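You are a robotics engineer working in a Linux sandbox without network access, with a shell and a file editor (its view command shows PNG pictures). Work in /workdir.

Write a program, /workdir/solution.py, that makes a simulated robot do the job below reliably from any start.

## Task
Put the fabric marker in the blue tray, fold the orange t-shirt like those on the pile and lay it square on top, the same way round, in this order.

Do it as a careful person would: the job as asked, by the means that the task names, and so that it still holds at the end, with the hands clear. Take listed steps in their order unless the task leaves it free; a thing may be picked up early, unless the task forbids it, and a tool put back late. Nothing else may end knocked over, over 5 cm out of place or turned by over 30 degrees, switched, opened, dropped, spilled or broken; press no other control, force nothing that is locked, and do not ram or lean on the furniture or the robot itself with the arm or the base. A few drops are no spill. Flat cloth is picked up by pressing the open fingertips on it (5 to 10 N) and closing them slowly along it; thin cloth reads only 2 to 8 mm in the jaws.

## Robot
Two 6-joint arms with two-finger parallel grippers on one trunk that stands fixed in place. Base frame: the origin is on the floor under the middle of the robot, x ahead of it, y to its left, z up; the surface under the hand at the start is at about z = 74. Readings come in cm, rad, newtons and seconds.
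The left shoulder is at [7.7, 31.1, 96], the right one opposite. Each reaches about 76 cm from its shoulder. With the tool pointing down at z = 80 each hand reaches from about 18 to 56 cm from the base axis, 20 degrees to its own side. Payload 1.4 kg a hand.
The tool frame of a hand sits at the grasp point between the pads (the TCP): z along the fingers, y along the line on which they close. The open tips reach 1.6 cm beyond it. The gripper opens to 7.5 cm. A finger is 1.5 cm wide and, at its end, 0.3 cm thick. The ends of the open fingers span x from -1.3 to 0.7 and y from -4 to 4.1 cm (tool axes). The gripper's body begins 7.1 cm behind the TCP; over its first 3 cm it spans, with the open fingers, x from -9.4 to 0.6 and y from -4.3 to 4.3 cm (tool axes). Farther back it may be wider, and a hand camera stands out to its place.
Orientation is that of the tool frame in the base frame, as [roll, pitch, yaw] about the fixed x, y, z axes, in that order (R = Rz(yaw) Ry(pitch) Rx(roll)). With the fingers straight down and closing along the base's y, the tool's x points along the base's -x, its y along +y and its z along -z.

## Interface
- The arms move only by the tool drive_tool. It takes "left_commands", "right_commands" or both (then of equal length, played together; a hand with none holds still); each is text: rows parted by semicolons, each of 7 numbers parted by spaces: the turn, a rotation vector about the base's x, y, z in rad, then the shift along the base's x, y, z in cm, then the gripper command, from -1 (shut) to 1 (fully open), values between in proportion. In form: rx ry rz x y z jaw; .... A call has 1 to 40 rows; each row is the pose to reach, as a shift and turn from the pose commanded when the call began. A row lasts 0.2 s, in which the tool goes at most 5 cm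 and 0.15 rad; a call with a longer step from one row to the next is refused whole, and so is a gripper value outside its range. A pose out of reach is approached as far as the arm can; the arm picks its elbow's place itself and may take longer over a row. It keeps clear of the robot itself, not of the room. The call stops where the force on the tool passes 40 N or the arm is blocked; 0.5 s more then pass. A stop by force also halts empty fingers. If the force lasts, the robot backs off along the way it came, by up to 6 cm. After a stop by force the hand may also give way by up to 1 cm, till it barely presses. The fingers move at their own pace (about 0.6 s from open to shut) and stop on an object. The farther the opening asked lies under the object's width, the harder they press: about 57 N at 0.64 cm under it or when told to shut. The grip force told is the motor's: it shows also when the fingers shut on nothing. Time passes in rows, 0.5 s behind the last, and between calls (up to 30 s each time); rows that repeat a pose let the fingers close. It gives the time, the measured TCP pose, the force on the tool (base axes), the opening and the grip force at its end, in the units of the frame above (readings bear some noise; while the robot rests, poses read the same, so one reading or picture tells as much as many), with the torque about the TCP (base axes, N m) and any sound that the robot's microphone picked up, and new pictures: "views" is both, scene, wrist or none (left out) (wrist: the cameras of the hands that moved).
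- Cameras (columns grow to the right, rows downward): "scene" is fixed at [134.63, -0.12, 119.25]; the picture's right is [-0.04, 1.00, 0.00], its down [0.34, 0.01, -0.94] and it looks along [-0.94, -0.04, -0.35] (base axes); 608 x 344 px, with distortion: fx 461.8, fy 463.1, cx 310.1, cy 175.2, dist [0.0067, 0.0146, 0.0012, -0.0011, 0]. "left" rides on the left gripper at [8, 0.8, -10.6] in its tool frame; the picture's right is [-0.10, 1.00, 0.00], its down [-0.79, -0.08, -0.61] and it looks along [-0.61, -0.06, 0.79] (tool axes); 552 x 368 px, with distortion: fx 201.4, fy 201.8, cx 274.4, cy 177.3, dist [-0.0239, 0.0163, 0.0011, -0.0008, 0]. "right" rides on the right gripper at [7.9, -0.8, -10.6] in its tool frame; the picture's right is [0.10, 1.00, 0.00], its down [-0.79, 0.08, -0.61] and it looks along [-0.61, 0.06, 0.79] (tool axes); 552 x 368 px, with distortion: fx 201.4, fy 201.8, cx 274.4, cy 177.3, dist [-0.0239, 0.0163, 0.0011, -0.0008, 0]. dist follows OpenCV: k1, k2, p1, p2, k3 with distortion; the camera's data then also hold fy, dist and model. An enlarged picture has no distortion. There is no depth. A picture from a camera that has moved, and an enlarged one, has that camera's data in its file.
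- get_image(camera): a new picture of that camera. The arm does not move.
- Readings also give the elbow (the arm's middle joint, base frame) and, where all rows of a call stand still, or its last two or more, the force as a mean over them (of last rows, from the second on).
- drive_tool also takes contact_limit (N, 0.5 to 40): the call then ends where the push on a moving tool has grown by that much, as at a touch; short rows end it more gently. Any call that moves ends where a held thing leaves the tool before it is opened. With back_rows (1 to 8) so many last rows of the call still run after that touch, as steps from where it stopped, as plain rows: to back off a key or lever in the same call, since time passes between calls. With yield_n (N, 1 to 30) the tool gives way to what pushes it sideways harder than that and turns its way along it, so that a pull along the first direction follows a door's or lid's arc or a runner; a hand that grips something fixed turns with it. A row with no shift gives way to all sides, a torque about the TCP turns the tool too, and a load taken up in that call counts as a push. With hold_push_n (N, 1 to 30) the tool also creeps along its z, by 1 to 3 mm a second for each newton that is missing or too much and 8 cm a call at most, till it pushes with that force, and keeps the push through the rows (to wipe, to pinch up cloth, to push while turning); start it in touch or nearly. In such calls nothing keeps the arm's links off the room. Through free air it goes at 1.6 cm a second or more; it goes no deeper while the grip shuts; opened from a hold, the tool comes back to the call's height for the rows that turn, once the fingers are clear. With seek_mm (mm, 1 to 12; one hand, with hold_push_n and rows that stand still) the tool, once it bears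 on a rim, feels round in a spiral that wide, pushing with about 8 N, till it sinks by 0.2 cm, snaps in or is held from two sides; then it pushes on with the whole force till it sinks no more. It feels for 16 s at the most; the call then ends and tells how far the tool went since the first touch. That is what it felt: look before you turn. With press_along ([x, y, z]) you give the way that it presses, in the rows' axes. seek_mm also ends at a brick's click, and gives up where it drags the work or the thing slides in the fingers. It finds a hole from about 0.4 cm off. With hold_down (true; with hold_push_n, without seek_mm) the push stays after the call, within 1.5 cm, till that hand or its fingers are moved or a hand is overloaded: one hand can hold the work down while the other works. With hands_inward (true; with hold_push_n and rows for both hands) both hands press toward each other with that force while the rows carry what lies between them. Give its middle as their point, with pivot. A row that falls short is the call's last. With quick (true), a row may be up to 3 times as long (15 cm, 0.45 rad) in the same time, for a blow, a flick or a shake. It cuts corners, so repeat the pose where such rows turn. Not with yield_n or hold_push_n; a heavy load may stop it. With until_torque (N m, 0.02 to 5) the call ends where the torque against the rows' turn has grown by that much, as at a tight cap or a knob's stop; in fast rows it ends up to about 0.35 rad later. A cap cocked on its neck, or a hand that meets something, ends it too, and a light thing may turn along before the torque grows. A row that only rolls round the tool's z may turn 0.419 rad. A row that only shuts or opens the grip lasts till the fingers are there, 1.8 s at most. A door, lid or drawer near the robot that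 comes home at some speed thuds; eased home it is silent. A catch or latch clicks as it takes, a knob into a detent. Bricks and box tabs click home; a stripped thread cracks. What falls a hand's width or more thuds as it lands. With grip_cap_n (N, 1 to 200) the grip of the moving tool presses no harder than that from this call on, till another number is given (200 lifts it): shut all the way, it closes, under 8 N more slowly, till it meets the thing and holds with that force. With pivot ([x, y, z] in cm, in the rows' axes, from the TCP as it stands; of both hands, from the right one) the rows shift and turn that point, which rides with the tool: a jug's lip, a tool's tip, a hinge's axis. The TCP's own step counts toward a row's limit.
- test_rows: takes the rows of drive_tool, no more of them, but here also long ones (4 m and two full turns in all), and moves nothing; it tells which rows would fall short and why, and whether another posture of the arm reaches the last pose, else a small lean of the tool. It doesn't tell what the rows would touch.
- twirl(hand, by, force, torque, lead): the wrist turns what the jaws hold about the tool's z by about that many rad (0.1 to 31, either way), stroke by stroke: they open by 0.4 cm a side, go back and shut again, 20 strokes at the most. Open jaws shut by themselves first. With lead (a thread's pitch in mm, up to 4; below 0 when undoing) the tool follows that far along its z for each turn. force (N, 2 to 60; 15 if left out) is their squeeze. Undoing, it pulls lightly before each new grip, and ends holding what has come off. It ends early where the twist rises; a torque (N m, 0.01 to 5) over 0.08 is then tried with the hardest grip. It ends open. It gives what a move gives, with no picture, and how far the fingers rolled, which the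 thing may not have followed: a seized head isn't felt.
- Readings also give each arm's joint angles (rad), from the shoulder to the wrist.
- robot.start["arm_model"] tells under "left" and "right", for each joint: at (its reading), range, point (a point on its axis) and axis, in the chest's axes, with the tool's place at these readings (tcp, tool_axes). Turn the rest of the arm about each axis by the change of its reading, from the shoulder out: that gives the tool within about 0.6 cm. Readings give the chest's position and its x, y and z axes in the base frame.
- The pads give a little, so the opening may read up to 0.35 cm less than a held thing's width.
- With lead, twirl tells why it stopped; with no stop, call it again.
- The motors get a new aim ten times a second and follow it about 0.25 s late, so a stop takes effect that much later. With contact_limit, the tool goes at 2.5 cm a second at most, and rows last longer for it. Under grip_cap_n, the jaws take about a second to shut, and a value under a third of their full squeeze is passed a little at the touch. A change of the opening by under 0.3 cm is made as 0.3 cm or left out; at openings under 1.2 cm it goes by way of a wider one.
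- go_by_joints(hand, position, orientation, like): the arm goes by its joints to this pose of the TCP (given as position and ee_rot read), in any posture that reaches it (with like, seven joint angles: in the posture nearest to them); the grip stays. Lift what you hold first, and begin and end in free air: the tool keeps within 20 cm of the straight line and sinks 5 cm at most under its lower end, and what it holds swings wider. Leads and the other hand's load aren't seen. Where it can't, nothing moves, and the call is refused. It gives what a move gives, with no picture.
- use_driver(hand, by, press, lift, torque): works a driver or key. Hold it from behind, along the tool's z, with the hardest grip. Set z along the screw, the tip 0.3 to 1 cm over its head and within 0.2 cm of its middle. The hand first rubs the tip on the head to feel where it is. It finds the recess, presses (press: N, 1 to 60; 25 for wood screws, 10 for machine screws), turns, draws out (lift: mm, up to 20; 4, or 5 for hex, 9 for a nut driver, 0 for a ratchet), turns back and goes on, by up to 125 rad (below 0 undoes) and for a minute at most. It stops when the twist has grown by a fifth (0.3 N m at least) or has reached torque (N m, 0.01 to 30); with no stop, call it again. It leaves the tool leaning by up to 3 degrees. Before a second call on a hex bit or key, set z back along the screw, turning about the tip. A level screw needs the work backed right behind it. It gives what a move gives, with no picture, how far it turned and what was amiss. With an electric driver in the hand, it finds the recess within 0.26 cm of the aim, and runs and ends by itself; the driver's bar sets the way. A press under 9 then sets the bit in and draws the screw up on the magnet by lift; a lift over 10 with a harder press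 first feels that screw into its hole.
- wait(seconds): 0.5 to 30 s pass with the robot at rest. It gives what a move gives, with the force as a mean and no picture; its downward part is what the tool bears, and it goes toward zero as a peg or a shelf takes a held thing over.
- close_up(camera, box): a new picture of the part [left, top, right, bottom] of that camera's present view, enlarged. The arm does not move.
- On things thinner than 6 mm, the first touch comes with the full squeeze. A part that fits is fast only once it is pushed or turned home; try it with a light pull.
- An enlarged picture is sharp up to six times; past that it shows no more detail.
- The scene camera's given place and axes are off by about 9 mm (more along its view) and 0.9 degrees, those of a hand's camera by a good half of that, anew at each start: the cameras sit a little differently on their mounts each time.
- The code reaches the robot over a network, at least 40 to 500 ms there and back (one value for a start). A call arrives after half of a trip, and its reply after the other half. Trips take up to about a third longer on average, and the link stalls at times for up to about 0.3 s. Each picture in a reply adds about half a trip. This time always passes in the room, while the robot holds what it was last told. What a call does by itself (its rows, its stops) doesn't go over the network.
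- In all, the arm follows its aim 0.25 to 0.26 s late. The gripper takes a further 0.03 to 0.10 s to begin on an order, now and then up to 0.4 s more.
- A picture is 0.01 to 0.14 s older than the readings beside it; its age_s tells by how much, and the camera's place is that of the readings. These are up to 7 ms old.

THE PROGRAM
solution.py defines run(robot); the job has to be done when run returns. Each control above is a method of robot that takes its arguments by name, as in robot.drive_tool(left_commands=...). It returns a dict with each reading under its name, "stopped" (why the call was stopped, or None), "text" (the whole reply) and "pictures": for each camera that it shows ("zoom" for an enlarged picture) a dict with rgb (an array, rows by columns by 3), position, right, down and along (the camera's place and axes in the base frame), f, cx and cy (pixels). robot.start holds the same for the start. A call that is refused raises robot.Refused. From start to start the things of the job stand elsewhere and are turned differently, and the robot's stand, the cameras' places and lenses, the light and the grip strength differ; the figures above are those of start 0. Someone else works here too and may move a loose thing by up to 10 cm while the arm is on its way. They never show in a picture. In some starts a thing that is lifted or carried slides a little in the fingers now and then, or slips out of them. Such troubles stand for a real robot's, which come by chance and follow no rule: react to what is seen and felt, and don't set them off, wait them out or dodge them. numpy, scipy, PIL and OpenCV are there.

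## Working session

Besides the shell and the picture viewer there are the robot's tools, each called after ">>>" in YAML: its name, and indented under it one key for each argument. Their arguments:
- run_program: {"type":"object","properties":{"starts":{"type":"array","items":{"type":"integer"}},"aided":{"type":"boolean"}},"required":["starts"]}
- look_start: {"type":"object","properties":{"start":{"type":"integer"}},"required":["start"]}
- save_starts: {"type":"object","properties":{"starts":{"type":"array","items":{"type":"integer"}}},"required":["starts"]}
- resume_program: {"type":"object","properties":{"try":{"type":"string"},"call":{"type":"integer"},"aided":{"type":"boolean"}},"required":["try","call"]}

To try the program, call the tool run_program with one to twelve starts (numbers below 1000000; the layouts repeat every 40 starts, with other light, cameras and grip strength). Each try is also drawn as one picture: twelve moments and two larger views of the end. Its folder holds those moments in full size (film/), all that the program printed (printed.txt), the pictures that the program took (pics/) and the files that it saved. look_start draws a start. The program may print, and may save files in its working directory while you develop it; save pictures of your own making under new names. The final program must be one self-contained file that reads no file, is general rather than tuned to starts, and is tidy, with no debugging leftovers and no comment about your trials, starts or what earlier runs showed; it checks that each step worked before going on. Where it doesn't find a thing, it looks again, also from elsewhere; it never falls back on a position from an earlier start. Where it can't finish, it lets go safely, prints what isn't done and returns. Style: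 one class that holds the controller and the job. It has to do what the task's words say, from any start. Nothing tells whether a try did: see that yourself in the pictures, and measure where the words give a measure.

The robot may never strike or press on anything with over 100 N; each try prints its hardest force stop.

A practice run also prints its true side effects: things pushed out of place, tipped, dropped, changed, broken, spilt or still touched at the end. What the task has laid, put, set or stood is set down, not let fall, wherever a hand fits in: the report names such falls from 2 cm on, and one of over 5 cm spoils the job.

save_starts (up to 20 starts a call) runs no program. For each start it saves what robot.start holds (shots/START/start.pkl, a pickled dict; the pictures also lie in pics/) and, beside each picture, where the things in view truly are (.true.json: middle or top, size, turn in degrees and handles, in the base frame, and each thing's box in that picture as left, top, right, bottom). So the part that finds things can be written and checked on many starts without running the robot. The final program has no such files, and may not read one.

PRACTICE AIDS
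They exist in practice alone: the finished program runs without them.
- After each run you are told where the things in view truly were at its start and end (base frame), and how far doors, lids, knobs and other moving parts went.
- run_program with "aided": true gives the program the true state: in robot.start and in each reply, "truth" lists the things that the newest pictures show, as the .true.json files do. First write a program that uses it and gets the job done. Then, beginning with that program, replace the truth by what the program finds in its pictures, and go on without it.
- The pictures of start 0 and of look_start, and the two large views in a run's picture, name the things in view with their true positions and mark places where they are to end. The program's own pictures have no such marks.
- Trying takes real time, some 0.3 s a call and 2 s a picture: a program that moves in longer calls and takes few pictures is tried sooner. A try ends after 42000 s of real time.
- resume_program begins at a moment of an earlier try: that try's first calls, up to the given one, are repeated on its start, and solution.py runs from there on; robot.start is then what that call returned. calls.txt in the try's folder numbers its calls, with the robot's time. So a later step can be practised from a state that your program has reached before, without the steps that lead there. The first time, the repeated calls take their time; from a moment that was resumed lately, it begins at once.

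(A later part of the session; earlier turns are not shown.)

```bash
cd /workdir; cat src/d_marker.py; cat dev/judge.py; cat dev/pbtab.py; cat dev/d_sway.py | head -80
```

```text
    # ---------------------------------------------------------------- the marker

    CARRY_HEIGHT = 4.2

    @staticmethod
    def marker_pose(middle, yaw, pitch, roll):
        """Where the hand is when it holds the marker lying on this point; roll turns it about its length."""
        axes = turn(unit(yaw) * roll) @ tool(yaw, pitch)
        return middle + UP * MARKER_RADIUS + axes[:, 2] * 0.5, axes

    def plan_hold(self, hand, middle, angle, pitches, most_roll):
        """The most upright (yaw, pitch, roll) with which a hand can be at a marker lying there."""
        heading = atan2(*(middle - SHOULDER[hand])[1::-1])
        holds = [(heading + wrap(angle + flip - heading), pitch, roll) for flip in (0, pi) for pitch in pitches
                 for roll in np.arange(-7, 8) * 0.1 if abs(roll) <= most_roll]
        for hold in sorted(holds, key=lambda h: h[1] + 2 * abs(h[2]) + 0.1 * abs(h[0] - heading)):
            tip, axes = self.marker_pose(middle, *hold)
            if abs(hold[0] - heading) < 2 and self.reaches(hand, tip + UP * self.CARRY_HEIGHT, axes):
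                return hold
        return None

    def plan_pick(self, hand, marker):
        most_roll = 0.25 if hand == "right" else 0.55
        return self.plan_hold(hand, marker["middle"], marker["angle"], np.arange(8) * 0.1, most_roll)

    @staticmethod
    def lies_on(point, thing):
        return np.linalg.norm(thing["points"][:, :2] - point[:2], axis=1).min() < 0.5

    def locate_marker(self, views, tray, box=BENCH):
        """The marker, with the height of what it lies on."""
        marker = self.find_marker(views, box)
        if marker and (self.lies_on(marker["middle"], tray) or self.lies_on(marker["middle"], self.shirt)):
            return self.find_marker(views, around(marker["middle"], 12), TABLE + TRAY_FLOOR)
        return marker

    @staticmethod
    def in_tray(marker, tray, margin=0.3):
        """Whether both ends of the marker lie inside the tray's walls by this margin."""
        ends = marker["middle"] + np.outer([-0.5, 0.5], unit(marker["angle"]) * MARKER_LENGTH) - tray["middle"]
        return (abs(ends @ turn(UP * tray["angle"]))[:, :2] < TRAY_INSIDE / 2 - margin).all()

    @staticmethod
    def has_moved(tray, seen):
        """Whether a tray that may be partly hidden is seen somewhere else."""
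        hidden = abs(seen["length"] - tray["length"]) + abs(seen["width"] - tray["width"])
        return (np.linalg.norm(seen["middle"] - tray["middle"]) > 1 + hidden
                or abs(wrap(seen["angle"] - tray["angle"], pi)) > 0.12 + 0.1 * hidden)

    def relay_spot(self):
        """A bare place where the left hand can lay the marker pointing at the right shoulder."""
        cloth = self.shirt["points"][::7]
        spots = self.grid((28, 46, 0, 45), TABLE, 1.0).reshape(-1, 3)
        for spot in spots[np.argsort(np.linalg.norm(spots - SHOULDER["right"], axis=1))]:
            angle = atan2(*(spot - SHOULDER["right"])[1::-1])
            if hypot(*(spot - SHOULDER["left"])[:2]) > 19 and all(
                    np.linalg.norm(cloth - spot - unit(angle) * along, axis=1).min() > 2 for along in (-7, 0, 7)):
                return {"middle": spot, "angle": angle}
        raise Failed("there is no room to pass the marker on")

    def pick_marker(self, hand, marker, tray):
        """Grip the marker where it is seen from just above. Gives the hold, or None."""
        for _ in range(4):
            hold = marker and self.plan_pick(hand, marker)
            if hold is None:
                return None
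            tip, axes = self.marker_pose(marker["middle"], *hold)
            above = tip - axes[:, 2] * 8
            over = [(np.r_[above[:2], 90], axes, OPEN)] if np.linalg.norm(above - self.goal[hand][0]) > 12 else []
            self.must_move(**{hand: over + [(above, axes, OPEN)]})
            self.settle(hand)
            before, box = marker, around(marker["middle"], 18)
            marker = (self.locate_marker([self.look(hand)], tray, box)
                      or self.locate_marker([self.scene_view(box)], tray, box))
            if marker and np.linalg.norm(marker["middle"] - before["middle"]) < 2.5:
                hold = (hold[0] + wrap(marker["angle"] - hold[0], pi), *hold[1:])
                if abs(wrap(marker["angle"] - before["angle"], pi)) < 0.25:
                    break
        else:
            return None
        tip, axes = self.marker_pose(marker["middle"], *hold)
        self.must_move(2.5, **{hand: [(tip - axes[:, 2] * 4, axes, 3.3 if marker["middle"][2] > TABLE + 0.1 else 4.4)]})
        self.settle(hand)
        self.lower(hand, tip, axes)
        self.must_move(**{hand: [(None, None, 2.6), (None, None, 0.0)]})
        if not self.holds_marker(hand):
            return None
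        self.must_move(1.5, **{hand: [(tip + UP * self.CARRY_HEIGHT, None, None)]})
        return (marker["middle"], *hold) if self.holds_marker(hand) else None

    def lower(self, hand, tip, axes):
        """Come down on a place ever more slowly; a touch may end it early."""
        heights = (1.7, 1.2, 0.85, 0.6, 0.38, 0.18, 0.0)
        self.move(1.0, 0.0, **{hand: [(tip + UP * height, axes, None) for height in heights]})

    def holds_marker(self, hand):
        return 0.9 < self.opening(hand) < 2.8

    def carry_marker(self, hand, held, place):
        """Carry the marker low, level and round the pile, till it is over the place. Gives the new hold."""
        hold = self.plan_hold(hand, place["middle"], place["angle"], [held[2]], 0.75)
        if hold is None:
            raise Failed(f"the {hand} hand cannot reach the place for the marker")
        begin, end, pile = held[0], place["middle"], np.r_[self.pile["middle"][:2], TABLE]
        way = end - begin
        nearest = begin + way * np.clip((pile - begin) @ way / max(way @ way, 1), 0.3, 0.7)
        corner = pile + (nearest - pile) * max(1, 26 / np.linalg.norm(nearest - pile))
        legs = np.cumsum([0, np.linalg.norm(corner - begin), np.linalg.norm(end - corner)])
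        path = []
        for t in eased(max(int(legs[2] / 3.2), int(abs(hold[0] - held[1]) / 0.08)) + 3):
            point = np.array([np.interp(t * legs[2], legs, column) for column in zip(begin, corner, end)])
            turned = np.add(held[1:], np.subtract(hold, held[1:]) * min(1, 1.25 * t))
            path.append((*self.marker_pose(point + UP * self.CARRY_HEIGHT, *turned), 0.0))
        if not self.move(4.0, 0.0, **{hand: path}) and self.holds_marker(hand):
            self.must_move(1.5, **self.not_reached)
        return (end, *hold)

    def set_marker_down(self, hand, held):
        self.settle(hand)
        tip, axes = self.marker_pose(*held)
        self.lower(hand, tip + UP * 0.15, axes)
        width = self.opening(hand) + 1.1
        self.must_move(1.2, **{hand: [(None, None, width), (None, None, None), (tip - axes[:, 2] * 4, None, None)]})

    def put_down(self, *hands):
        """Lower whatever the hands hold to what is below it and open them there."""
        paths = {}
        for hand in hands:
            tip, _, width = self.goal[hand]
            if width == 0 and self.opening(hand) > 0.04:
                over_pile = self.pile and np.linalg.norm(self.pile["points"][:, :2] - tip[:2], axis=1).min() < 2
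                paths[hand] = [(np.r_[tip[:2], self.pile["middle"][2] + 2.2 if over_pile else TABLE + 1.2], None, None)]
        if paths:
            self.move(1.5, 0.0, **paths)
            self.move(1.5, 0.0, **{hand: [(None, None, 3.0), (None, None, None)] for hand in paths})

    def rise(self, hand):
        """Draw a hand back and up from what it worked on, and look at that."""
        tip, axes, _ = self.goal[hand]
        clear = tip - axes[:, 2] * 4
        self.must_move(3.0, **{hand: [(clear, None, max(self.opening(hand), 2.5)),
                                      (clear - axes[:, 2] * 3 + UP * 3, None, OPEN)]})
        view = self.look(hand)
        self.must_move(**{hand: [(np.r_[self.goal[hand][0][:2], 92], None, None), self.rest_pose(hand)]})
        return view

    def bring_marker(self, hand, marker, tray):
        """Take the marker to the tray or, with the left hand, toward it. Gives where to look for it next."""
        held = self.pick_marker(hand, marker, tray)
        if held is None:
            return marker["middle"]
        held = self.carry_marker(hand, held, tray if hand == "right" else self.relay_spot())
        for _ in range(2 if hand == "right" else 0):
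            seen = self.find_tray([self.scene_view(around(tray["middle"], 24))])
            if not (seen and self.has_moved(tray, seen) and self.holds_marker(hand)):
                break
            tray, held = seen, self.carry_marker(hand, held, seen)
        if self.holds_marker(hand):
            self.set_marker_down(hand, held)
        return held[0]

    def stow_marker(self, views):
        """Bring the marker into the tray; where the right hand cannot reach it, the left passes it on."""
        tray = self.search("tray", self.find_tray, views[-2:])
        marker = self.search("marker", lambda seen: self.locate_marker(seen, tray), views)
        for _ in range(8):
            if self.in_tray(marker, tray):
                return tray
            hand = next((hand for hand in HANDS[::-1] if self.plan_pick(hand, marker)), None)
            if hand is None:
                raise Failed("the marker lies out of reach")
            try:
                near = self.bring_marker(hand, marker, tray)
            except Failed:
                self.put_down(hand)
                near = None
            views = [self.rise(hand)] + self.scene_views()
            tray = self.search("tray", self.find_tray, views[-2:])
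            marker = (near is not None and self.locate_marker(views, tray, around(near, 17))
                      or self.search("marker", lambda seen: self.locate_marker(seen, tray)))
        raise Failed("the marker did not get into the tray")

"""judge.py run-prefix: rebuilds the map from a try's saved pictures and measures the laid shirt against the pile"""
import sys,glob,json,types,os,pickle,cv2,numpy as np; sys.path.insert(0,'/workdir/dev')
from off import S,show,truth
from hang import plane
from scipy.spatial.transform import Rotation as Rot
def replay(d):
    k=int(d.split('start')[1]); st=pickle.load(open(f'/workdir/shots/{k}/start.pkl','rb')); j=S.ShirtFolder(types.SimpleNamespace(start=st)); mount={}
    for h in S.HANDS:
        v=j.new_view(st['pictures'][h],h); p,R=j.reading(h); mount[h]=(R.T@(v['place']-p),R.T@v['axes'])
    sc=j.new_view(st['pictures']['scene'],'scene'); V=[]
    for f in sorted(glob.glob(d+'/pics/*.png'))[3:]:
        c=f.split('_')[-1][:-4]; pic=json.load(open(f[:-3]+'json')); pic['rgb']=cv2.imread(f)[...,::-1]; v=j.new_view(pic,'scene' if c=='zoom' else c); v['file']=f
        if c=='zoom': v['place'],v['axes']=sc['place'],sc['axes']
        else:
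            R=v['axes']@mount[c][1].T; p=v['place']-R@mount[c][0]; v.update(tcp=p,tool=R,mount=mount[c],terms=j.error_terms(c,j.inverse(c,p,R)))
        V.append(v)
    j.tour=lambda *a:V[:10]; j.scene_views=lambda:V[10:12]; j.survey(); j.pile=j.find_pile(V[:12])
    for v in V[12:]:
        if v['camera']=='scene':
            if j.scene_pose: v['place'],v['axes']=j.scene_pose
        else:
            s=j.sight(v)
            if s and v['surprise']<2: j.note_sighting(v,*s)
    del j.tour,j.scene_views
    return j,V
def one(d):
    c='/tmp/j_'+os.path.basename(d)+'.pkl'
    if os.path.exists(c): return pickle.load(open(c,'rb'))
    j,V=replay(d); p=j.pile; t=S.unit(p['angle']); n=S.unit(p['angle']+np.pi/2); sc=9
    last=max(i for i in range(2,len(V)) if [v['camera'] for v in V[i-2:i+1]]==['right','right','scene']); F=V[last-2:last+1]
    def ext(views,z):
        pts=j.patches(views,S.around(p['middle'],20),[z],S.is_orange,0.85)[0]; u=(pts-p['middle'])@t; v=(pts-p['middle'])@n; return u.min(),u.max(),v.min(),v.max()
    a=ext(F[:2],p['middle'][2]+1.2); b=ext(V[:12],p['middle'][2]-1.5)
    top=j.height_of(F,p['middle'],p['angle'],(8,7),p['middle'][2]+np.arange(-1,6,.25))[0]
    lk=j.find_chest(F,np.r_[p['middle'][:2],top],p['angle'])
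    o='%s pile u %.1f %.1f v %.1f %.1f | with shirt u %.1f %.1f v %.1f %.1f | top +%.1f like %.2f off %+.1f %+.1f'%(os.path.basename(d),*b,*a,top-p['middle'][2],lk[0],*lk[1])
    im=plane(j,F[0],p['middle']+S.UP*1.6+t*.5,t,n,(-16,16),(-14,14),sc); cv2.rectangle(im,(int((14-9.45)*sc),int((16-11.45)*sc)),(int((14+9.45)*sc),int((16+11.45)*sc)),(0,255,0),1)
    z=F[2]['rgb']; z=cv2.resize(z,(int(z.shape[1]*288/z.shape[0]),288),interpolation=cv2.INTER_AREA); m=z.shape[1]//2; z=np.pad(z,((0,0),(170,170),(0,0)))[:,m:m+340]
    im=np.ascontiguousarray(np.hstack([im,z])); cv2.putText(im,os.path.basename(d),(4,16),0,.5,(255,255,0),1)
    pickle.dump((o,im),open(c,'wb')); return o,im
if __name__=='__main__':
    from multiprocessing import Pool
    cv2.setNumThreads(1)
    R=Pool(2).map(one,sorted(sum([glob.glob('/workdir/runs/'+a+'*') for a in sys.argv[1:]],[]),key=lambda s:int(s.split('start')[1])),1)
    print('\n'.join(r[0] for r in R)); show([r[1] for r in R],3)
"""pbtab.py prefix...: outline metrics of dev runs with their parameters, and main effects"""
from hang import *
from off import show
import glob,os
def one(d):
    c='/tmp/p_'+os.path.basename(d)+'.pkl'
    if os.path.exists(c): return pickle.load(open(c,'rb'))
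    r=os.path.basename(d); j=load(r); k=j.keep; var=eval(open(d+'/out.txt').readline().split(' ',2)[-1]) or {}
    if 'final' not in k: return r,var,None,None
    p=j.pile; t=S.unit(p['angle']); n=S.unit(p['angle']+np.pi/2); sc=9; F=k['final']
    pts=j.patches(F[:2],S.around(p['middle'],20),[p['middle'][2]+1.2],S.is_orange,0.85)[0]; u=(pts-p['middle'])@t; v=(pts-p['middle'])@n
    e=lambda a,b:(v[(u>a)&(u<b)].min(),v[(u>a)&(u<b)].max())
    T=[x for x in k['truth final'] if x['name']=='orange t-shirt'][0]; P=max([x for x in k['truth final'] if x['name']=='folded orange t-shirt'],key=lambda t:t['centre'][2]); a=np.radians(P['yaw']+180)
    c4=(np.array(T['own_corners'])-P['centre'])@S.unit(a); s=k['strip']; w=[np.ptp(s['v'][abs(s['u']-x)<.5]) for x in (2,21,37)]
    TS=[x for x in k['truth strip'] if x['name']=='orange t-shirt'][0]; cs=(np.array(TS['own_corners'])-s['hem'])@S.unit(s['angle']+np.pi/2)
    m=dict(wh=w[0],wm=w[1],wc=w[2],sL=cs[0],sR=-cs[1],u0=u.min(),u1=u.max(),farR=-e(0,14)[0],farL=e(0,14)[1],farW=np.ptp(e(0,14)),hemL=c4[0],hemR=-c4[1],top=T['top_z']-80)
    b=plane(j,F[0],p['middle']+S.UP*1.6+t*.5,t,n,(-16,16),(-14,14),sc); cv2.rectangle(b,(int((14-9.45)*sc),int((16-11.45)*sc)),(int((14+9.45)*sc),int((16+11.45)*sc)),(0,255,0),1)
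    cv2.putText(b,r,(4,16),0,.5,(255,255,0),1); pickle.dump((r,var,m,b),open(c,'wb')); return r,var,m,b
if __name__=='__main__':
    R=[one(d) for d in sorted(sum((glob.glob(f'/workdir/runs/{a}*') for a in sys.argv[1:] if a[0]!='-'),[]))]
    last=[a for a in sys.argv[1:] if a[0]!='-'][-1]; R=[x for x in R if x[2] or print(x[0],'no final',x[1])]
    print(' '*9,' '.join(a.rjust(5) for a in R[0][2]),'|',' '.join(a[:5].rjust(5) for a in R[-1][1]))
    for r,var,m,b in R:
        if r.startswith(last): print(r[:3],r[9:].ljust(5),' '.join('%5.1f'%x for x in m.values()),'|',' '.join('%5s'%x for x in var.values()))
    G=[x for x in R if '-'+x[0][9:] not in sys.argv]
    Y=np.array([list(x[2].values()) for x in G]); print('mean'.ljust(9),' '.join('%5.1f'%x for x in Y.mean(0))); print('sd'.ljust(9),' '.join('%5.1f'%x for x in Y.std(0)))
    for f in R[-1][1]:
        X=np.array([x[1].get(f,np.nan) for x in G],float); ok=~np.isnan(X); hi=X>np.nanmean(X)
        if f not in('SHIFT','START') and np.ptp(X[ok])>0: print(f[:9].ljust(9),' '.join('%+5.1f'%x for x in Y[hi&ok].mean(0)-Y[~hi&ok].mean(0)))
    show([x[3] for x in R if x[0].startswith(last)],6)

np.set_printoptions(precision=1,suppress=True,linewidth=220,sign=' ',floatmode='fixed')
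def run(robot):
    global STILL_ROWS
    j=ShirtFolder(robot); out=open('out.txt','w',buffering=1)
    def log(tag):
        print(tag.ljust(8),'t=%.1f'%j.last['t'],*[x for h in HANDS for x in('d',j.reading(h)[0]-j.commanded[h][0],'g',j.true_pose(h)[0]-j.goal[h][0],'w%.1f'%j.opening(h))],str(j.last['stopped'] or '')[:60],file=out)
    j.rest('left','right')
    P,A,half,spacing=j.FOLD_PLACE+UP*6,j.FOLD_ANGLE,7.5,39.
    def pose(middle,laid=0.0):
        along=unit(A)
        return {h:(middle+along*SIDE[h]*(spacing+1.7)/2,turn(-along*.3*laid)@tool(A+{'left':0,'right':-.45}[h],.03+.31*SIDE[h]),0.) for h in HANDS}
    def go(tag,ps): j.move(4.4,0.,**{h:[p[h] for p in ps] for h in HANDS}); log(tag)
    op=lambda s,h:P+unit(A+pi/2)*s+UP*h
    knee=np.array([-12.,2*half+.6-5]); end=np.array([half-.7,1.3]); arc=lambda t:pose(op(*(knee+(end-knee)*t+4.25*t*(1-t))),t)
    go('first',[pose(op(0,14))])
    for n,part,still in [(20,.83,4),(13,.83,4),(22,.83,4),(18,.8,4),(20,.83,3),(13,1,0),(20,.83,4),(13,1,0),(20,.83,4)]:
        STILL_ROWS=4; go('knee',[arc(0)]); STILL_ROWS=still
        go('arc%d'%n,[arc(part*t) for t in eased(n)])
        go(' last',[arc(part+(1-part)*t) for t in eased(6)] if part<1 else [arc(1)])
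```

```bash
cd /workdir; ls -t dev | head -40; cat dev/d_log.py; ls runs | awk -F_ '{print $1}' | uniq -c | tail -15; for r in 040 041 042 043; do ls -d runs/${r}_* | head -3; done
```

```text
slv.py
mkpb.py
gap.py
reg2.py
skew.py
pw.py
final_047.py
src_046
piles.pkl
d_sway.py
sol_039.py
pbtab.py
fin.py
trk.py
lean.py
series.py
var.py
d_series.py
strips.py
final_035.py
d_tuck.py
tv.py
tips.py
tab.py
d_log.py
final_027.py
cor.py
judge.py
reg.py
dry.py
src_026
errs.pkl
errs15.pkl
resurvey.py
cast.py
links.py
sag.pkl
remap.py
sag5.py
sag4.py


# ================= development wrapper =================
import pickle,time,traceback
np.set_printoptions(precision=2,suppress=True,linewidth=220)
class Dev(ShirtFolder):
    def say(s,*a): print(*a,file=s.out)
    def move(s,step,push,**paths):
        import sys
        f=sys._getframe(1); names=[]
        while f and len(names)<2:
            if f.f_code.co_name not in('must_move','move','carry') or 0: names.append(f.f_code.co_name+':%d'%f.f_lineno)
            f=f.f_back
        ok=super().move(step,push,**paths); r=s.last
        o='%s t=%.1f real=%.0f'%(names[0],r['t'],time.time()-s.t0)
        for h in paths:
            p,R=s.true_pose(h); g=s.goal[h]
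            o+=' | %s %s d%s a%.0f w%.2f Fz%.0f'%(h[0],p.round(1),(p-g[0]).round(1),np.degrees(np.linalg.norm(turn_vector(R@g[1].T))),s.opening(h),r[h+'_force'][2])
        if not ok: o+=' STOP '+str(r['stopped'])[:40]+'..'+str(r['stopped'])[-260:]+str([k[:5]+str(v) for k,v in r.items() if 'reach' in k])
        for k in r:
            if 'sound' in k: o+=' [%s: %s]'%(k,r[k])
        s.say(' '.join(o.split())); return ok
    def carry(s,poses):
        try: super().carry(poses)
        finally:
            s.n+=1
            if s.n in SHOTS:
                c=(s.goal['left'][0]+s.goal['right'][0])/2
                s.keep.setdefault('shots',{})[s.n]=s.scene_view(around(c,SHOTS[s.n]),(TABLE,c[2]+4))
    def note(s,name,x):
        s.say('  >',name,x if not isinstance(x,dict) else {k:(np.round(v,2).tolist()) for k,v in x.items() if np.size(v)<5}); return x
    def search(s,name,find,views=None): return s.note(name,super().search(name,find,views))
    def plan_hold(s,*a):
        h=super().plan_hold(*a); s.say('  > hold',a[0],h and np.round(h,2)); return h
    def look_at_strip(s):
        st=super().look_at_strip(); s.keep['strip']=st; s.keep['stripviews']=s.keep['looks'][-2:]; s.truth('strip')
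        s.say('  > edges',[(u,round(float(st['v'][abs(st['u']-u)<.5].min()),1),round(float(st['v'][abs(st['u']-u)<.5].max()),1)) for u in (2,10,21,30,38) if (abs(st['u']-u)<.5).any()]); return st
    def look_at_pile(s):
        v=super().look_at_pile(); s.keep['final']=v; s.truth('final'); return v
    def truth(s,name):
        if 'truth' in s.robot.start:
            s.keep['truth '+name]=s.robot.get_image(camera='scene')['truth']
    def sight(s,v):
        r=super().sight(v); s.say('  > sight',v['camera'],r and '%.1f'%v['surprise']); return r
    def look(s,h):
        v=super().look(h); s.keep.setdefault('looks',[]).append(v); return v
    def scene_view(s,*a):
        v=super().scene_view(*a); s.keep.setdefault('zooms',[]).append(v); return v
    def survey(s):
        v=super().survey(); s.keep['survey']=v; return v
SHOTS={3:24,6:14,7:17}
def run(robot):
    j=Dev(robot); j.out=open('out.txt','w',buffering=1); j.t0=time.time(); j.n=0; j.keep={}
    k=which(robot); j.__dict__.update(VAR.get(k,{})); j.say('layout',k,VAR.get(k))
    try: (WORK(j) if 'WORK' in globals() else j.run())
    except Exception: j.say(traceback.format_exc()[-900:])
    j.out.close()
    pickle.dump({a:b for a,b in j.__dict__.items() if a not in('robot','sift','out','last','map_views')},open('state.pkl','wb'))
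      1 032
      1 033
      1 034
     12 035
      8 037
     12 039
      3 040
      2 041
      2 042
      2 043
      2 044
     12 046
     12 047
     12 049
     12 050
runs/040_start203
runs/040_start210
runs/040_start95
runs/041_start203
runs/041_start95
runs/042_start203
runs/042_start210
runs/043_start203
runs/043_start95
```

```bash
cd /workdir; sed -n 265,340p src/b_see.py; cat runs/050_start243/out.txt | cut -c1-220 | head -80
```

```text
        """Refit an arm's errors with one more measurement of them."""
        hand = view["camera"]
        weight = np.linalg.inv(doubt + np.diag(POSE_NOISE ** 2))
        self.sightings[hand].append((view["terms"].T @ weight @ view["terms"], view["terms"].T @ weight @ error))
        known, pull = (sum(column) for column in zip(*self.sightings[hand]))
        self.arm_error[hand] = np.linalg.solve(known + np.eye(len(pull)), pull + ERROR_MEAN)

    def sight(self, view):
        """Place a hand's view on the map. Gives the arm's error there and the doubt in it, or None."""
        expected = view["terms"] @ self.arm_error[view["camera"]]
        view["place"], view["axes"] = self.camera_pose(view, expected)
        self.find_specks(view)
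        points, rays = [], []
        for other in self.map_views:
            i, j = self.common_specks(view, other, 6.0)
            if len(i):
                points += list(self.on_table(other["place"], other["specks"]["rays"][j] @ other["axes"].T))
                rays += list(view["specks"]["rays"][i])
        if len(points) < 20:
            return None
        points, rays, spread = np.array(points), np.array(rays), np.array([0.5] * 3 + [0.02] * 3)

        def misses(x):
            place, axes = self.camera_pose(view, expected + x * spread)
            local = (points - place) @ axes
            return (local[:, :2] / local[:, 2:] - rays[:, :2]) * view["lens"][0, 0] * 0.5
        x, known, sizes = self.fit(misses, 6, 4)
        if np.median(sizes) > 1.0:
            return None
        view["place"], view["axes"] = self.camera_pose(view, expected + x * spread)
        view["surprise"] = np.linalg.norm((x * spread)[:3])
        return expected + x * spread, np.linalg.inv(known + 0.01 * np.eye(6)) * np.outer(spread, spread)

    def look(self, hand):
        """A picture from a hand, placed on the map; it also refines the arm's errors. An arm that
        is seen far off may still be swaying, and is given time."""
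        view = self.hand_view(hand)
        sighting = self.sight(view)
        if sighting and view["surprise"] > 0.9:
            self.last = self.robot.wait(seconds=1.0)
            view = self.hand_view(hand)
            sighting = self.sight(view)
        if sighting and view["surprise"] < 2.0:
            self.note_sighting(view, *sighting)
        return view

    # Stops of the left and the right hand from which they see the whole bench: x, y, z, yaw, pitch.
    SURVEY = [((33, 38, 98, 0.0, 0.15), (31, -27, 100, 1.4, -0.15)),
              ((46, 32, 96, -1.3, 0.0), (49, -34, 96, 0.0, 0.2)),
              ((43, 14, 96, -1.1, 0.05), (42, -16, 96, 1.3, 0.05)),
              ((31, 14, 95, 0.6, -0.1), (30, -20, 95, -0.3, -0.1))]

    def rest_pose(self, hand):
        return np.array([27.0, 45.0 * SIDE[hand], 99.0]), tool(0.3 * SIDE[hand]), OPEN

    def rest(self, *hands):
        self.must_move(**{hand: [self.rest_pose(hand)] for hand in hands})

    def tour(self, take_view, shift=(0, 0, 0)):
        """Pictures of the whole bench from both hands, which end at rest."""
        views = []
        for stops in self.SURVEY:
            self.must_move(**{hand: [(np.add(stop[:3], shift), tool(*stop[3:]), OPEN)]
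                              for hand, stop in zip(HANDS, stops)})
            views += [take_view(hand) for hand in HANDS]
        self.rest(*HANDS)
        return views + [take_view(hand) for hand in HANDS]

    def scene_views(self):
        middle = (BENCH[2] + BENCH[3]) / 2
        return [self.scene_view((*BENCH[:2], *span)) for span in ((BENCH[2], middle + 8), (middle - 8, BENCH[3]))]

    def survey(self):
        """Look over the bench with all cameras, calibrate them and the arms on it, and find the shirt."""
        for shift in ((0, 0, 0), (3, 0, -2), (-2, 0, 2)):
            views = self.tour(self.hand_view, shift) + self.scene_views()
layout 243 {'LAID_STRETCH': 0.7, 'RPITCH': 0.42, 'LEAST_SPACING': 10.5}
tour:694 t=4.5 real=11 | l [32.9 38. 97.9] d[-0.1 0. -0.1] a0 w7.49 Fz-1 | r [ 30.8 -27.1 99.9] d[-0.2 -0.1 -0.1] a3 w7.49 Fz0
tour:694 t=10.5 real=30 | l [45.9 32. 96. ] d[-0.1 0. 0. ] a1 w7.49 Fz-0 | r [ 49.2 -34. 96.2] d[ 0.2 -0. 0.2] a1 w7.49 Fz-1
tour:694 t=16.5 real=46 | l [43. 14. 96.1] d[ 0. -0. 0.1] a1 w7.49 Fz-0 | r [ 42. -15.9 95.9] d[ 0. 0.1 -0.1] a0 w7.49 Fz-1
tour:694 t=22.9 real=66 | l [30.9 14. 94.8] d[-0.1 0. -0.2] a0 w7.49 Fz1 | r [ 29.9 -20. 94.8] d[-0.1 -0. -0.2] a0 w7.49 Fz1
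rest:688 t=28.1 real=81 | l [26.9 45.1 98.9] d[-0.1 0.1 -0.1] a1 w7.49 Fz-1 | r [ 27. -45.1 99. ] d[-0. -0.1 -0. ] a0 w7.49 Fz-1
  > shirt {'hem': [20.74, -0.68, 74.23], 'angle': 0.06, 'length': 43.65, 'half_span': 25.34}
  > pile {'middle': [31.34, -32.37, 79.6], 'angle': -0.02, 'length': 21.48, 'width': 18.42}
  > tray {'middle': [60.94, -40.89, 74.4], 'angle': 1.99, 'length': 19.75, 'width': 9.11}
  > marker {'middle': [39.04, 31.85, 74.0], 'angle': 3.33, 'score': 1.5}
  > hold right None
  > hold left [0.19 0.   0.  ]
  > hold left [0.19 0.   0.  ]
pick_marker:1030 t=40.9 real=128 | l [38.8 31.8 82.2] d[-0.2 -0.1 -0.2] a0 w7.49 Fz1
  > sight left 0.3
pick_marker:1042 t=43.1 real=135 | l [38.8 31.7 78.3] d[-0.1 -0.1 -0. ] a0 w4.36 Fz-0
lower:1054 t=45.9 real=143 | l [38.8 31.8 74.4] d[-0. -0. 0.1] a0 w4.36 Fz0
pick_marker:1045 t=47.4 real=148 | l [38.8 31.8 74.4] d[-0.1 0. 0.1] a0 w1.45 Fz3
pick_marker:1048 t=49.1 real=154 | l [39.1 31.9 78.6] d[0.2 0.1 0. ] a0 w1.45 Fz-2
  > hold left [1.19 0.   0.  ]
carry_marker:1074 t=54.0 real=176 | l [27.9 25.2 78.5] d[-0.1 0.2 -0. ] a0 w1.45 Fz-0
lower:1054 t=56.7 real=187 | l [27.8 24.8 74.4] d[-0.2 -0.2 -0.1] a1 w1.45 Fz1
set_marker_down:1083 t=58.9 real=193 | l [28.2 24.8 78.5] d[ 0.2 -0.2 0.1] a0 w2.54 Fz-1
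rise:1101 t=61.0 real=199 | l [28.3 24.8 88.6] d[ 0.3 -0.2 0.3] a1 w7.49 Fz-0
  > sight left 0.1
rise:1104 t=66.2 real=213 | l [27.1 45. 99. ] d[ 0.1 -0. 0. ] a8 w7.49 Fz-1
  > tray {'middle': [60.94, -40.89, 74.4], 'angle': 1.99, 'length': 19.74, 'width': 9.11}
  > hold right [1.18 0.5  0.  ]
  > hold right [1.18 0.5  0.  ]
pick_marker:1030 t=74.3 real=234 | r [26.2 21.7 81.4] d[-0.1 -0.1 -0.1] a0 w7.49 Fz1
  > sight right 0.5
pick_marker:1042 t=76.5 real=241 | r [27.1 23.9 78.3] d[0.1 0.2 0.4] a1 w4.36 Fz0
lower:1054 t=79.2 real=249 | r [27.8 25.3 74.2] d[-0. -0.2 -0.2] a0 w4.36 Fz1
pick_marker:1045 t=81.0 real=254 | r [27.8 25.2 74. ] d[-0. -0.2 -0.4] a0 w1.45 Fz1
pick_marker:1048 t=82.7 real=262 | r [27.8 25.3 77.6] d[-0. -0.2 -1. ] a1 w1.45 Fz-1
  > hold right [-1.16  0.5   0.  ]
carry_marker:1074 t=90.8 real=292 | r [ 61. -41.2 79.2] d[-0. -0.1 0.2] a0 w1.45 Fz0
lower:1054 t=94.3 real=307 | r [ 60.8 -41.1 74.7] d[-0.3 -0. -0.2] a0 w1.45 Fz0
set_marker_down:1083 t=96.4 real=315 | r [ 60. -39.2 77.5] d[-0.2 0.2 -0.8] a1 w2.54 Fz-0
rise:1101 t=98.7 real=321 | r [ 59. -36.3 87.2] d[ 0.1 -0. -0.2] a0 w7.49 Fz-0
  > sight right None
rise:1104 t=104.3 real=337 | r [ 27. -44.9 98.7] d[-0. 0.1 -0.3] a0 w7.49 Fz-0
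  > tray {'middle': [60.94, -40.89, 74.4], 'angle': 1.99, 'length': 19.74, 'width': 9.11}
grip_fold_line:1207 t=112.0 real=359 | l [61.3 9.6 83.3] d[ 0.1 -0.1 -0.2] a6 w3.20 Fz0 | r [26.2 -3.7 83. ] d[-0.1 -0.1 -0. ] a0 w3.80 Fz1
  > sight left None
  > sight right 0.2
tour:694 t=119.2 real=382 | l [32.4 37.8 97.1] d[-0.6 -0.2 -0.9] a1 w7.46 Fz-2 | r [ 30.9 -27.1 99.8] d[-0.1 -0.1 -0.2] a4 w7.39 Fz1
  > sight left 2.9
  > sight left 0.1
  > sight right 0.1
tour:694 t=128.8 real=413 | l [46.1 32. 96. ] d[ 0.1 -0. 0. ] a8 w7.46 Fz-0 | r [ 49. -33.9 96.1] d[-0. 0.1 0.1] a0 w7.39 Fz-1
  > sight left 0.1
  > sight right 0.1
tour:694 t=135.1 real=433 | l [42.9 13.9 96. ] d[-0.1 -0.1 -0. ] a8 w7.46 Fz-1 | r [ 42.1 -15.7 96.1] d[0.1 0.3 0.1] a0 w7.39 Fz-0
  > sight left 0.1
  > sight right 0.1
tour:694 t=142.3 real=456 | l [30.7 14.1 94.9] d[-0.3 0.1 -0.1] a2 w7.46 Fz-0 | r [ 30. -19.9 94.9] d[ 0. 0.1 -0.1] a0 w7.39 Fz1
  > sight left 0.1
  > sight right 0.1
rest:688 t=148.2 real=478 | l [27.1 45.1 98.9] d[ 0.1 0.1 -0.1] a8 w7.46 Fz-1 | r [ 27. -45.1 98.9] d[ 0. -0.1 -0.1] a0 w7.39 Fz0
  > sight left 0.1
  > sight right 0.0
  > flat shirt {'hem': [20.74, -0.67, 74.23], 'angle': 0.06, 'length': 43.61, 'half_span': 25.33}
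grip_fold_line:1207 t=157.8 real=522 | l [59.9 10.2 80.9] d[0. 0. 0.] a0 w3.20 Fz0 | r [26.1 -3.7 83.1] d[0. 0. 0.] a0 w3.80 Fz-0 STOP stopped in row 23 (left hand): the arm w..stopped in row 23 (left hand): the arm was 
grip_fold_line:1207 t=162.0 real=527 | l [61.3 9.6 84.3] d[ 0.3 -0.1 0.8] a6 w3.20 Fz-1 | r [26.5 -3.5 83.1] d[0.2 0. 0. ] a0 w3.80 Fz0
  > sight left 3.0
  > sight left 2.9
  > sight right 0.1
grip_fold_line:1220 t=170.9 real=557 | l [60.6 9.7 75.9] d[-0.4 0. -0.5] a2 w3.20 Fz1 | r [22.7 7.6 77.2] d[0.1 0.4 0.1] a1 w3.80 Fz0
pinch:1167 t=172.1 real=560 | l [60.6 9.7 75.9] d[-0.4 0. -0.5] a2 w3.20 Fz1 | r [22.7 7.6 77.2] d[0.1 0.4 0.1] a1 w3.80 Fz1
press:1161 t=181.9 real=995 | l [61.1 9.8 74.3] d[0.1 0.1 0.2] a2 w0.40 Fz12 | r [22.5 6.7 74.3] d[-0.1 -0.5 -0.3] a0 w0.36 Fz10
pinch:1174 t=183.8 real=1091 | l [60.3 10.1 73.8] d[-0.7 0.4 -1.2] a0 w0.36 Fz-2 | r [22.5 6.9 75.3] d[-0.1 -0.3 -0.3] a1 w0.36 Fz-1
grip_fold_line:1226 t=185.6 real=1158 | l [60.9 9.8 78.2] d[-0.1 0.1 -0.8] a3 w0.36 Fz-1 | r [22.7 4.3 78.7] d[-0.1 -0.5 -0.5] a1 w0.36 Fz-1
fold_sides:1253 t=192.2 real=1366 | l [ 52. 23.1 107.1] d[-0.5 -0.5 -1.1] a18 w0.36 Fz-2 | r [ 22.5 -1.7 106.6] d[0.7 0.5 0. ] a30 w0.36 Fz-1
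fold_sides:1257 t=198.0 real=1538 | l [62.9 9.9 92. ] d[-0.7 -0.5 -1.2] a25 w0.36 Fz-0 | r [ 33.8 -14.9 91.3] d[ 0.9 0.5 -0.3] a5 w0.36 Fz0
fold_sides:1257 t=200.8 real=1616 | l [65.6 7. 91.4] d[-0.3 -0.8 1.3] a33 w0.36 Fz-1 | r [ 35.7 -17.7 88.1] d[ 0.5 0.4 -0.5] a2 w0.36 Fz-0
fold_sides:1259 t=206.5 real=1827 | l [55.2 20.1 79.5] d[-0.1 -0.2 1. ] a1 w0.36 Fz1 | r [25.5 -7.1 77.9] d[-0.2 -0.3 -0.2] a0 w0.36 Fz-0
fold_sides:1259 t=208.6 real=1916 | l [52.4 21.7 75.2] d[-1.2 -0.6 -0.1] a2 w0.36 Fz0 | r [24.9 -4.3 75.3] d[0.7 0.7 0. ] a2 w0.36 Fz2
let_go:1193 t=210.8 real=1985 | l [52.7 23.3 84.1] d[ 0. -0.2 -0.2] a1 w2.44 Fz-0 | r [23.2 -4. 84.3] d[-0.1 -0.1 -0. ] a0 w2.44 Fz-2
look_at_strip:1284 t=215.7 real=1998 | l [30.5 15.6 96.2] d[ 0.2 -0.1 0.2] a0 w7.46 Fz-1 | r [ 32.4 -23.3 97.5] d[ 0.1 0.1 -0.1] a2 w7.36 Fz-1
```

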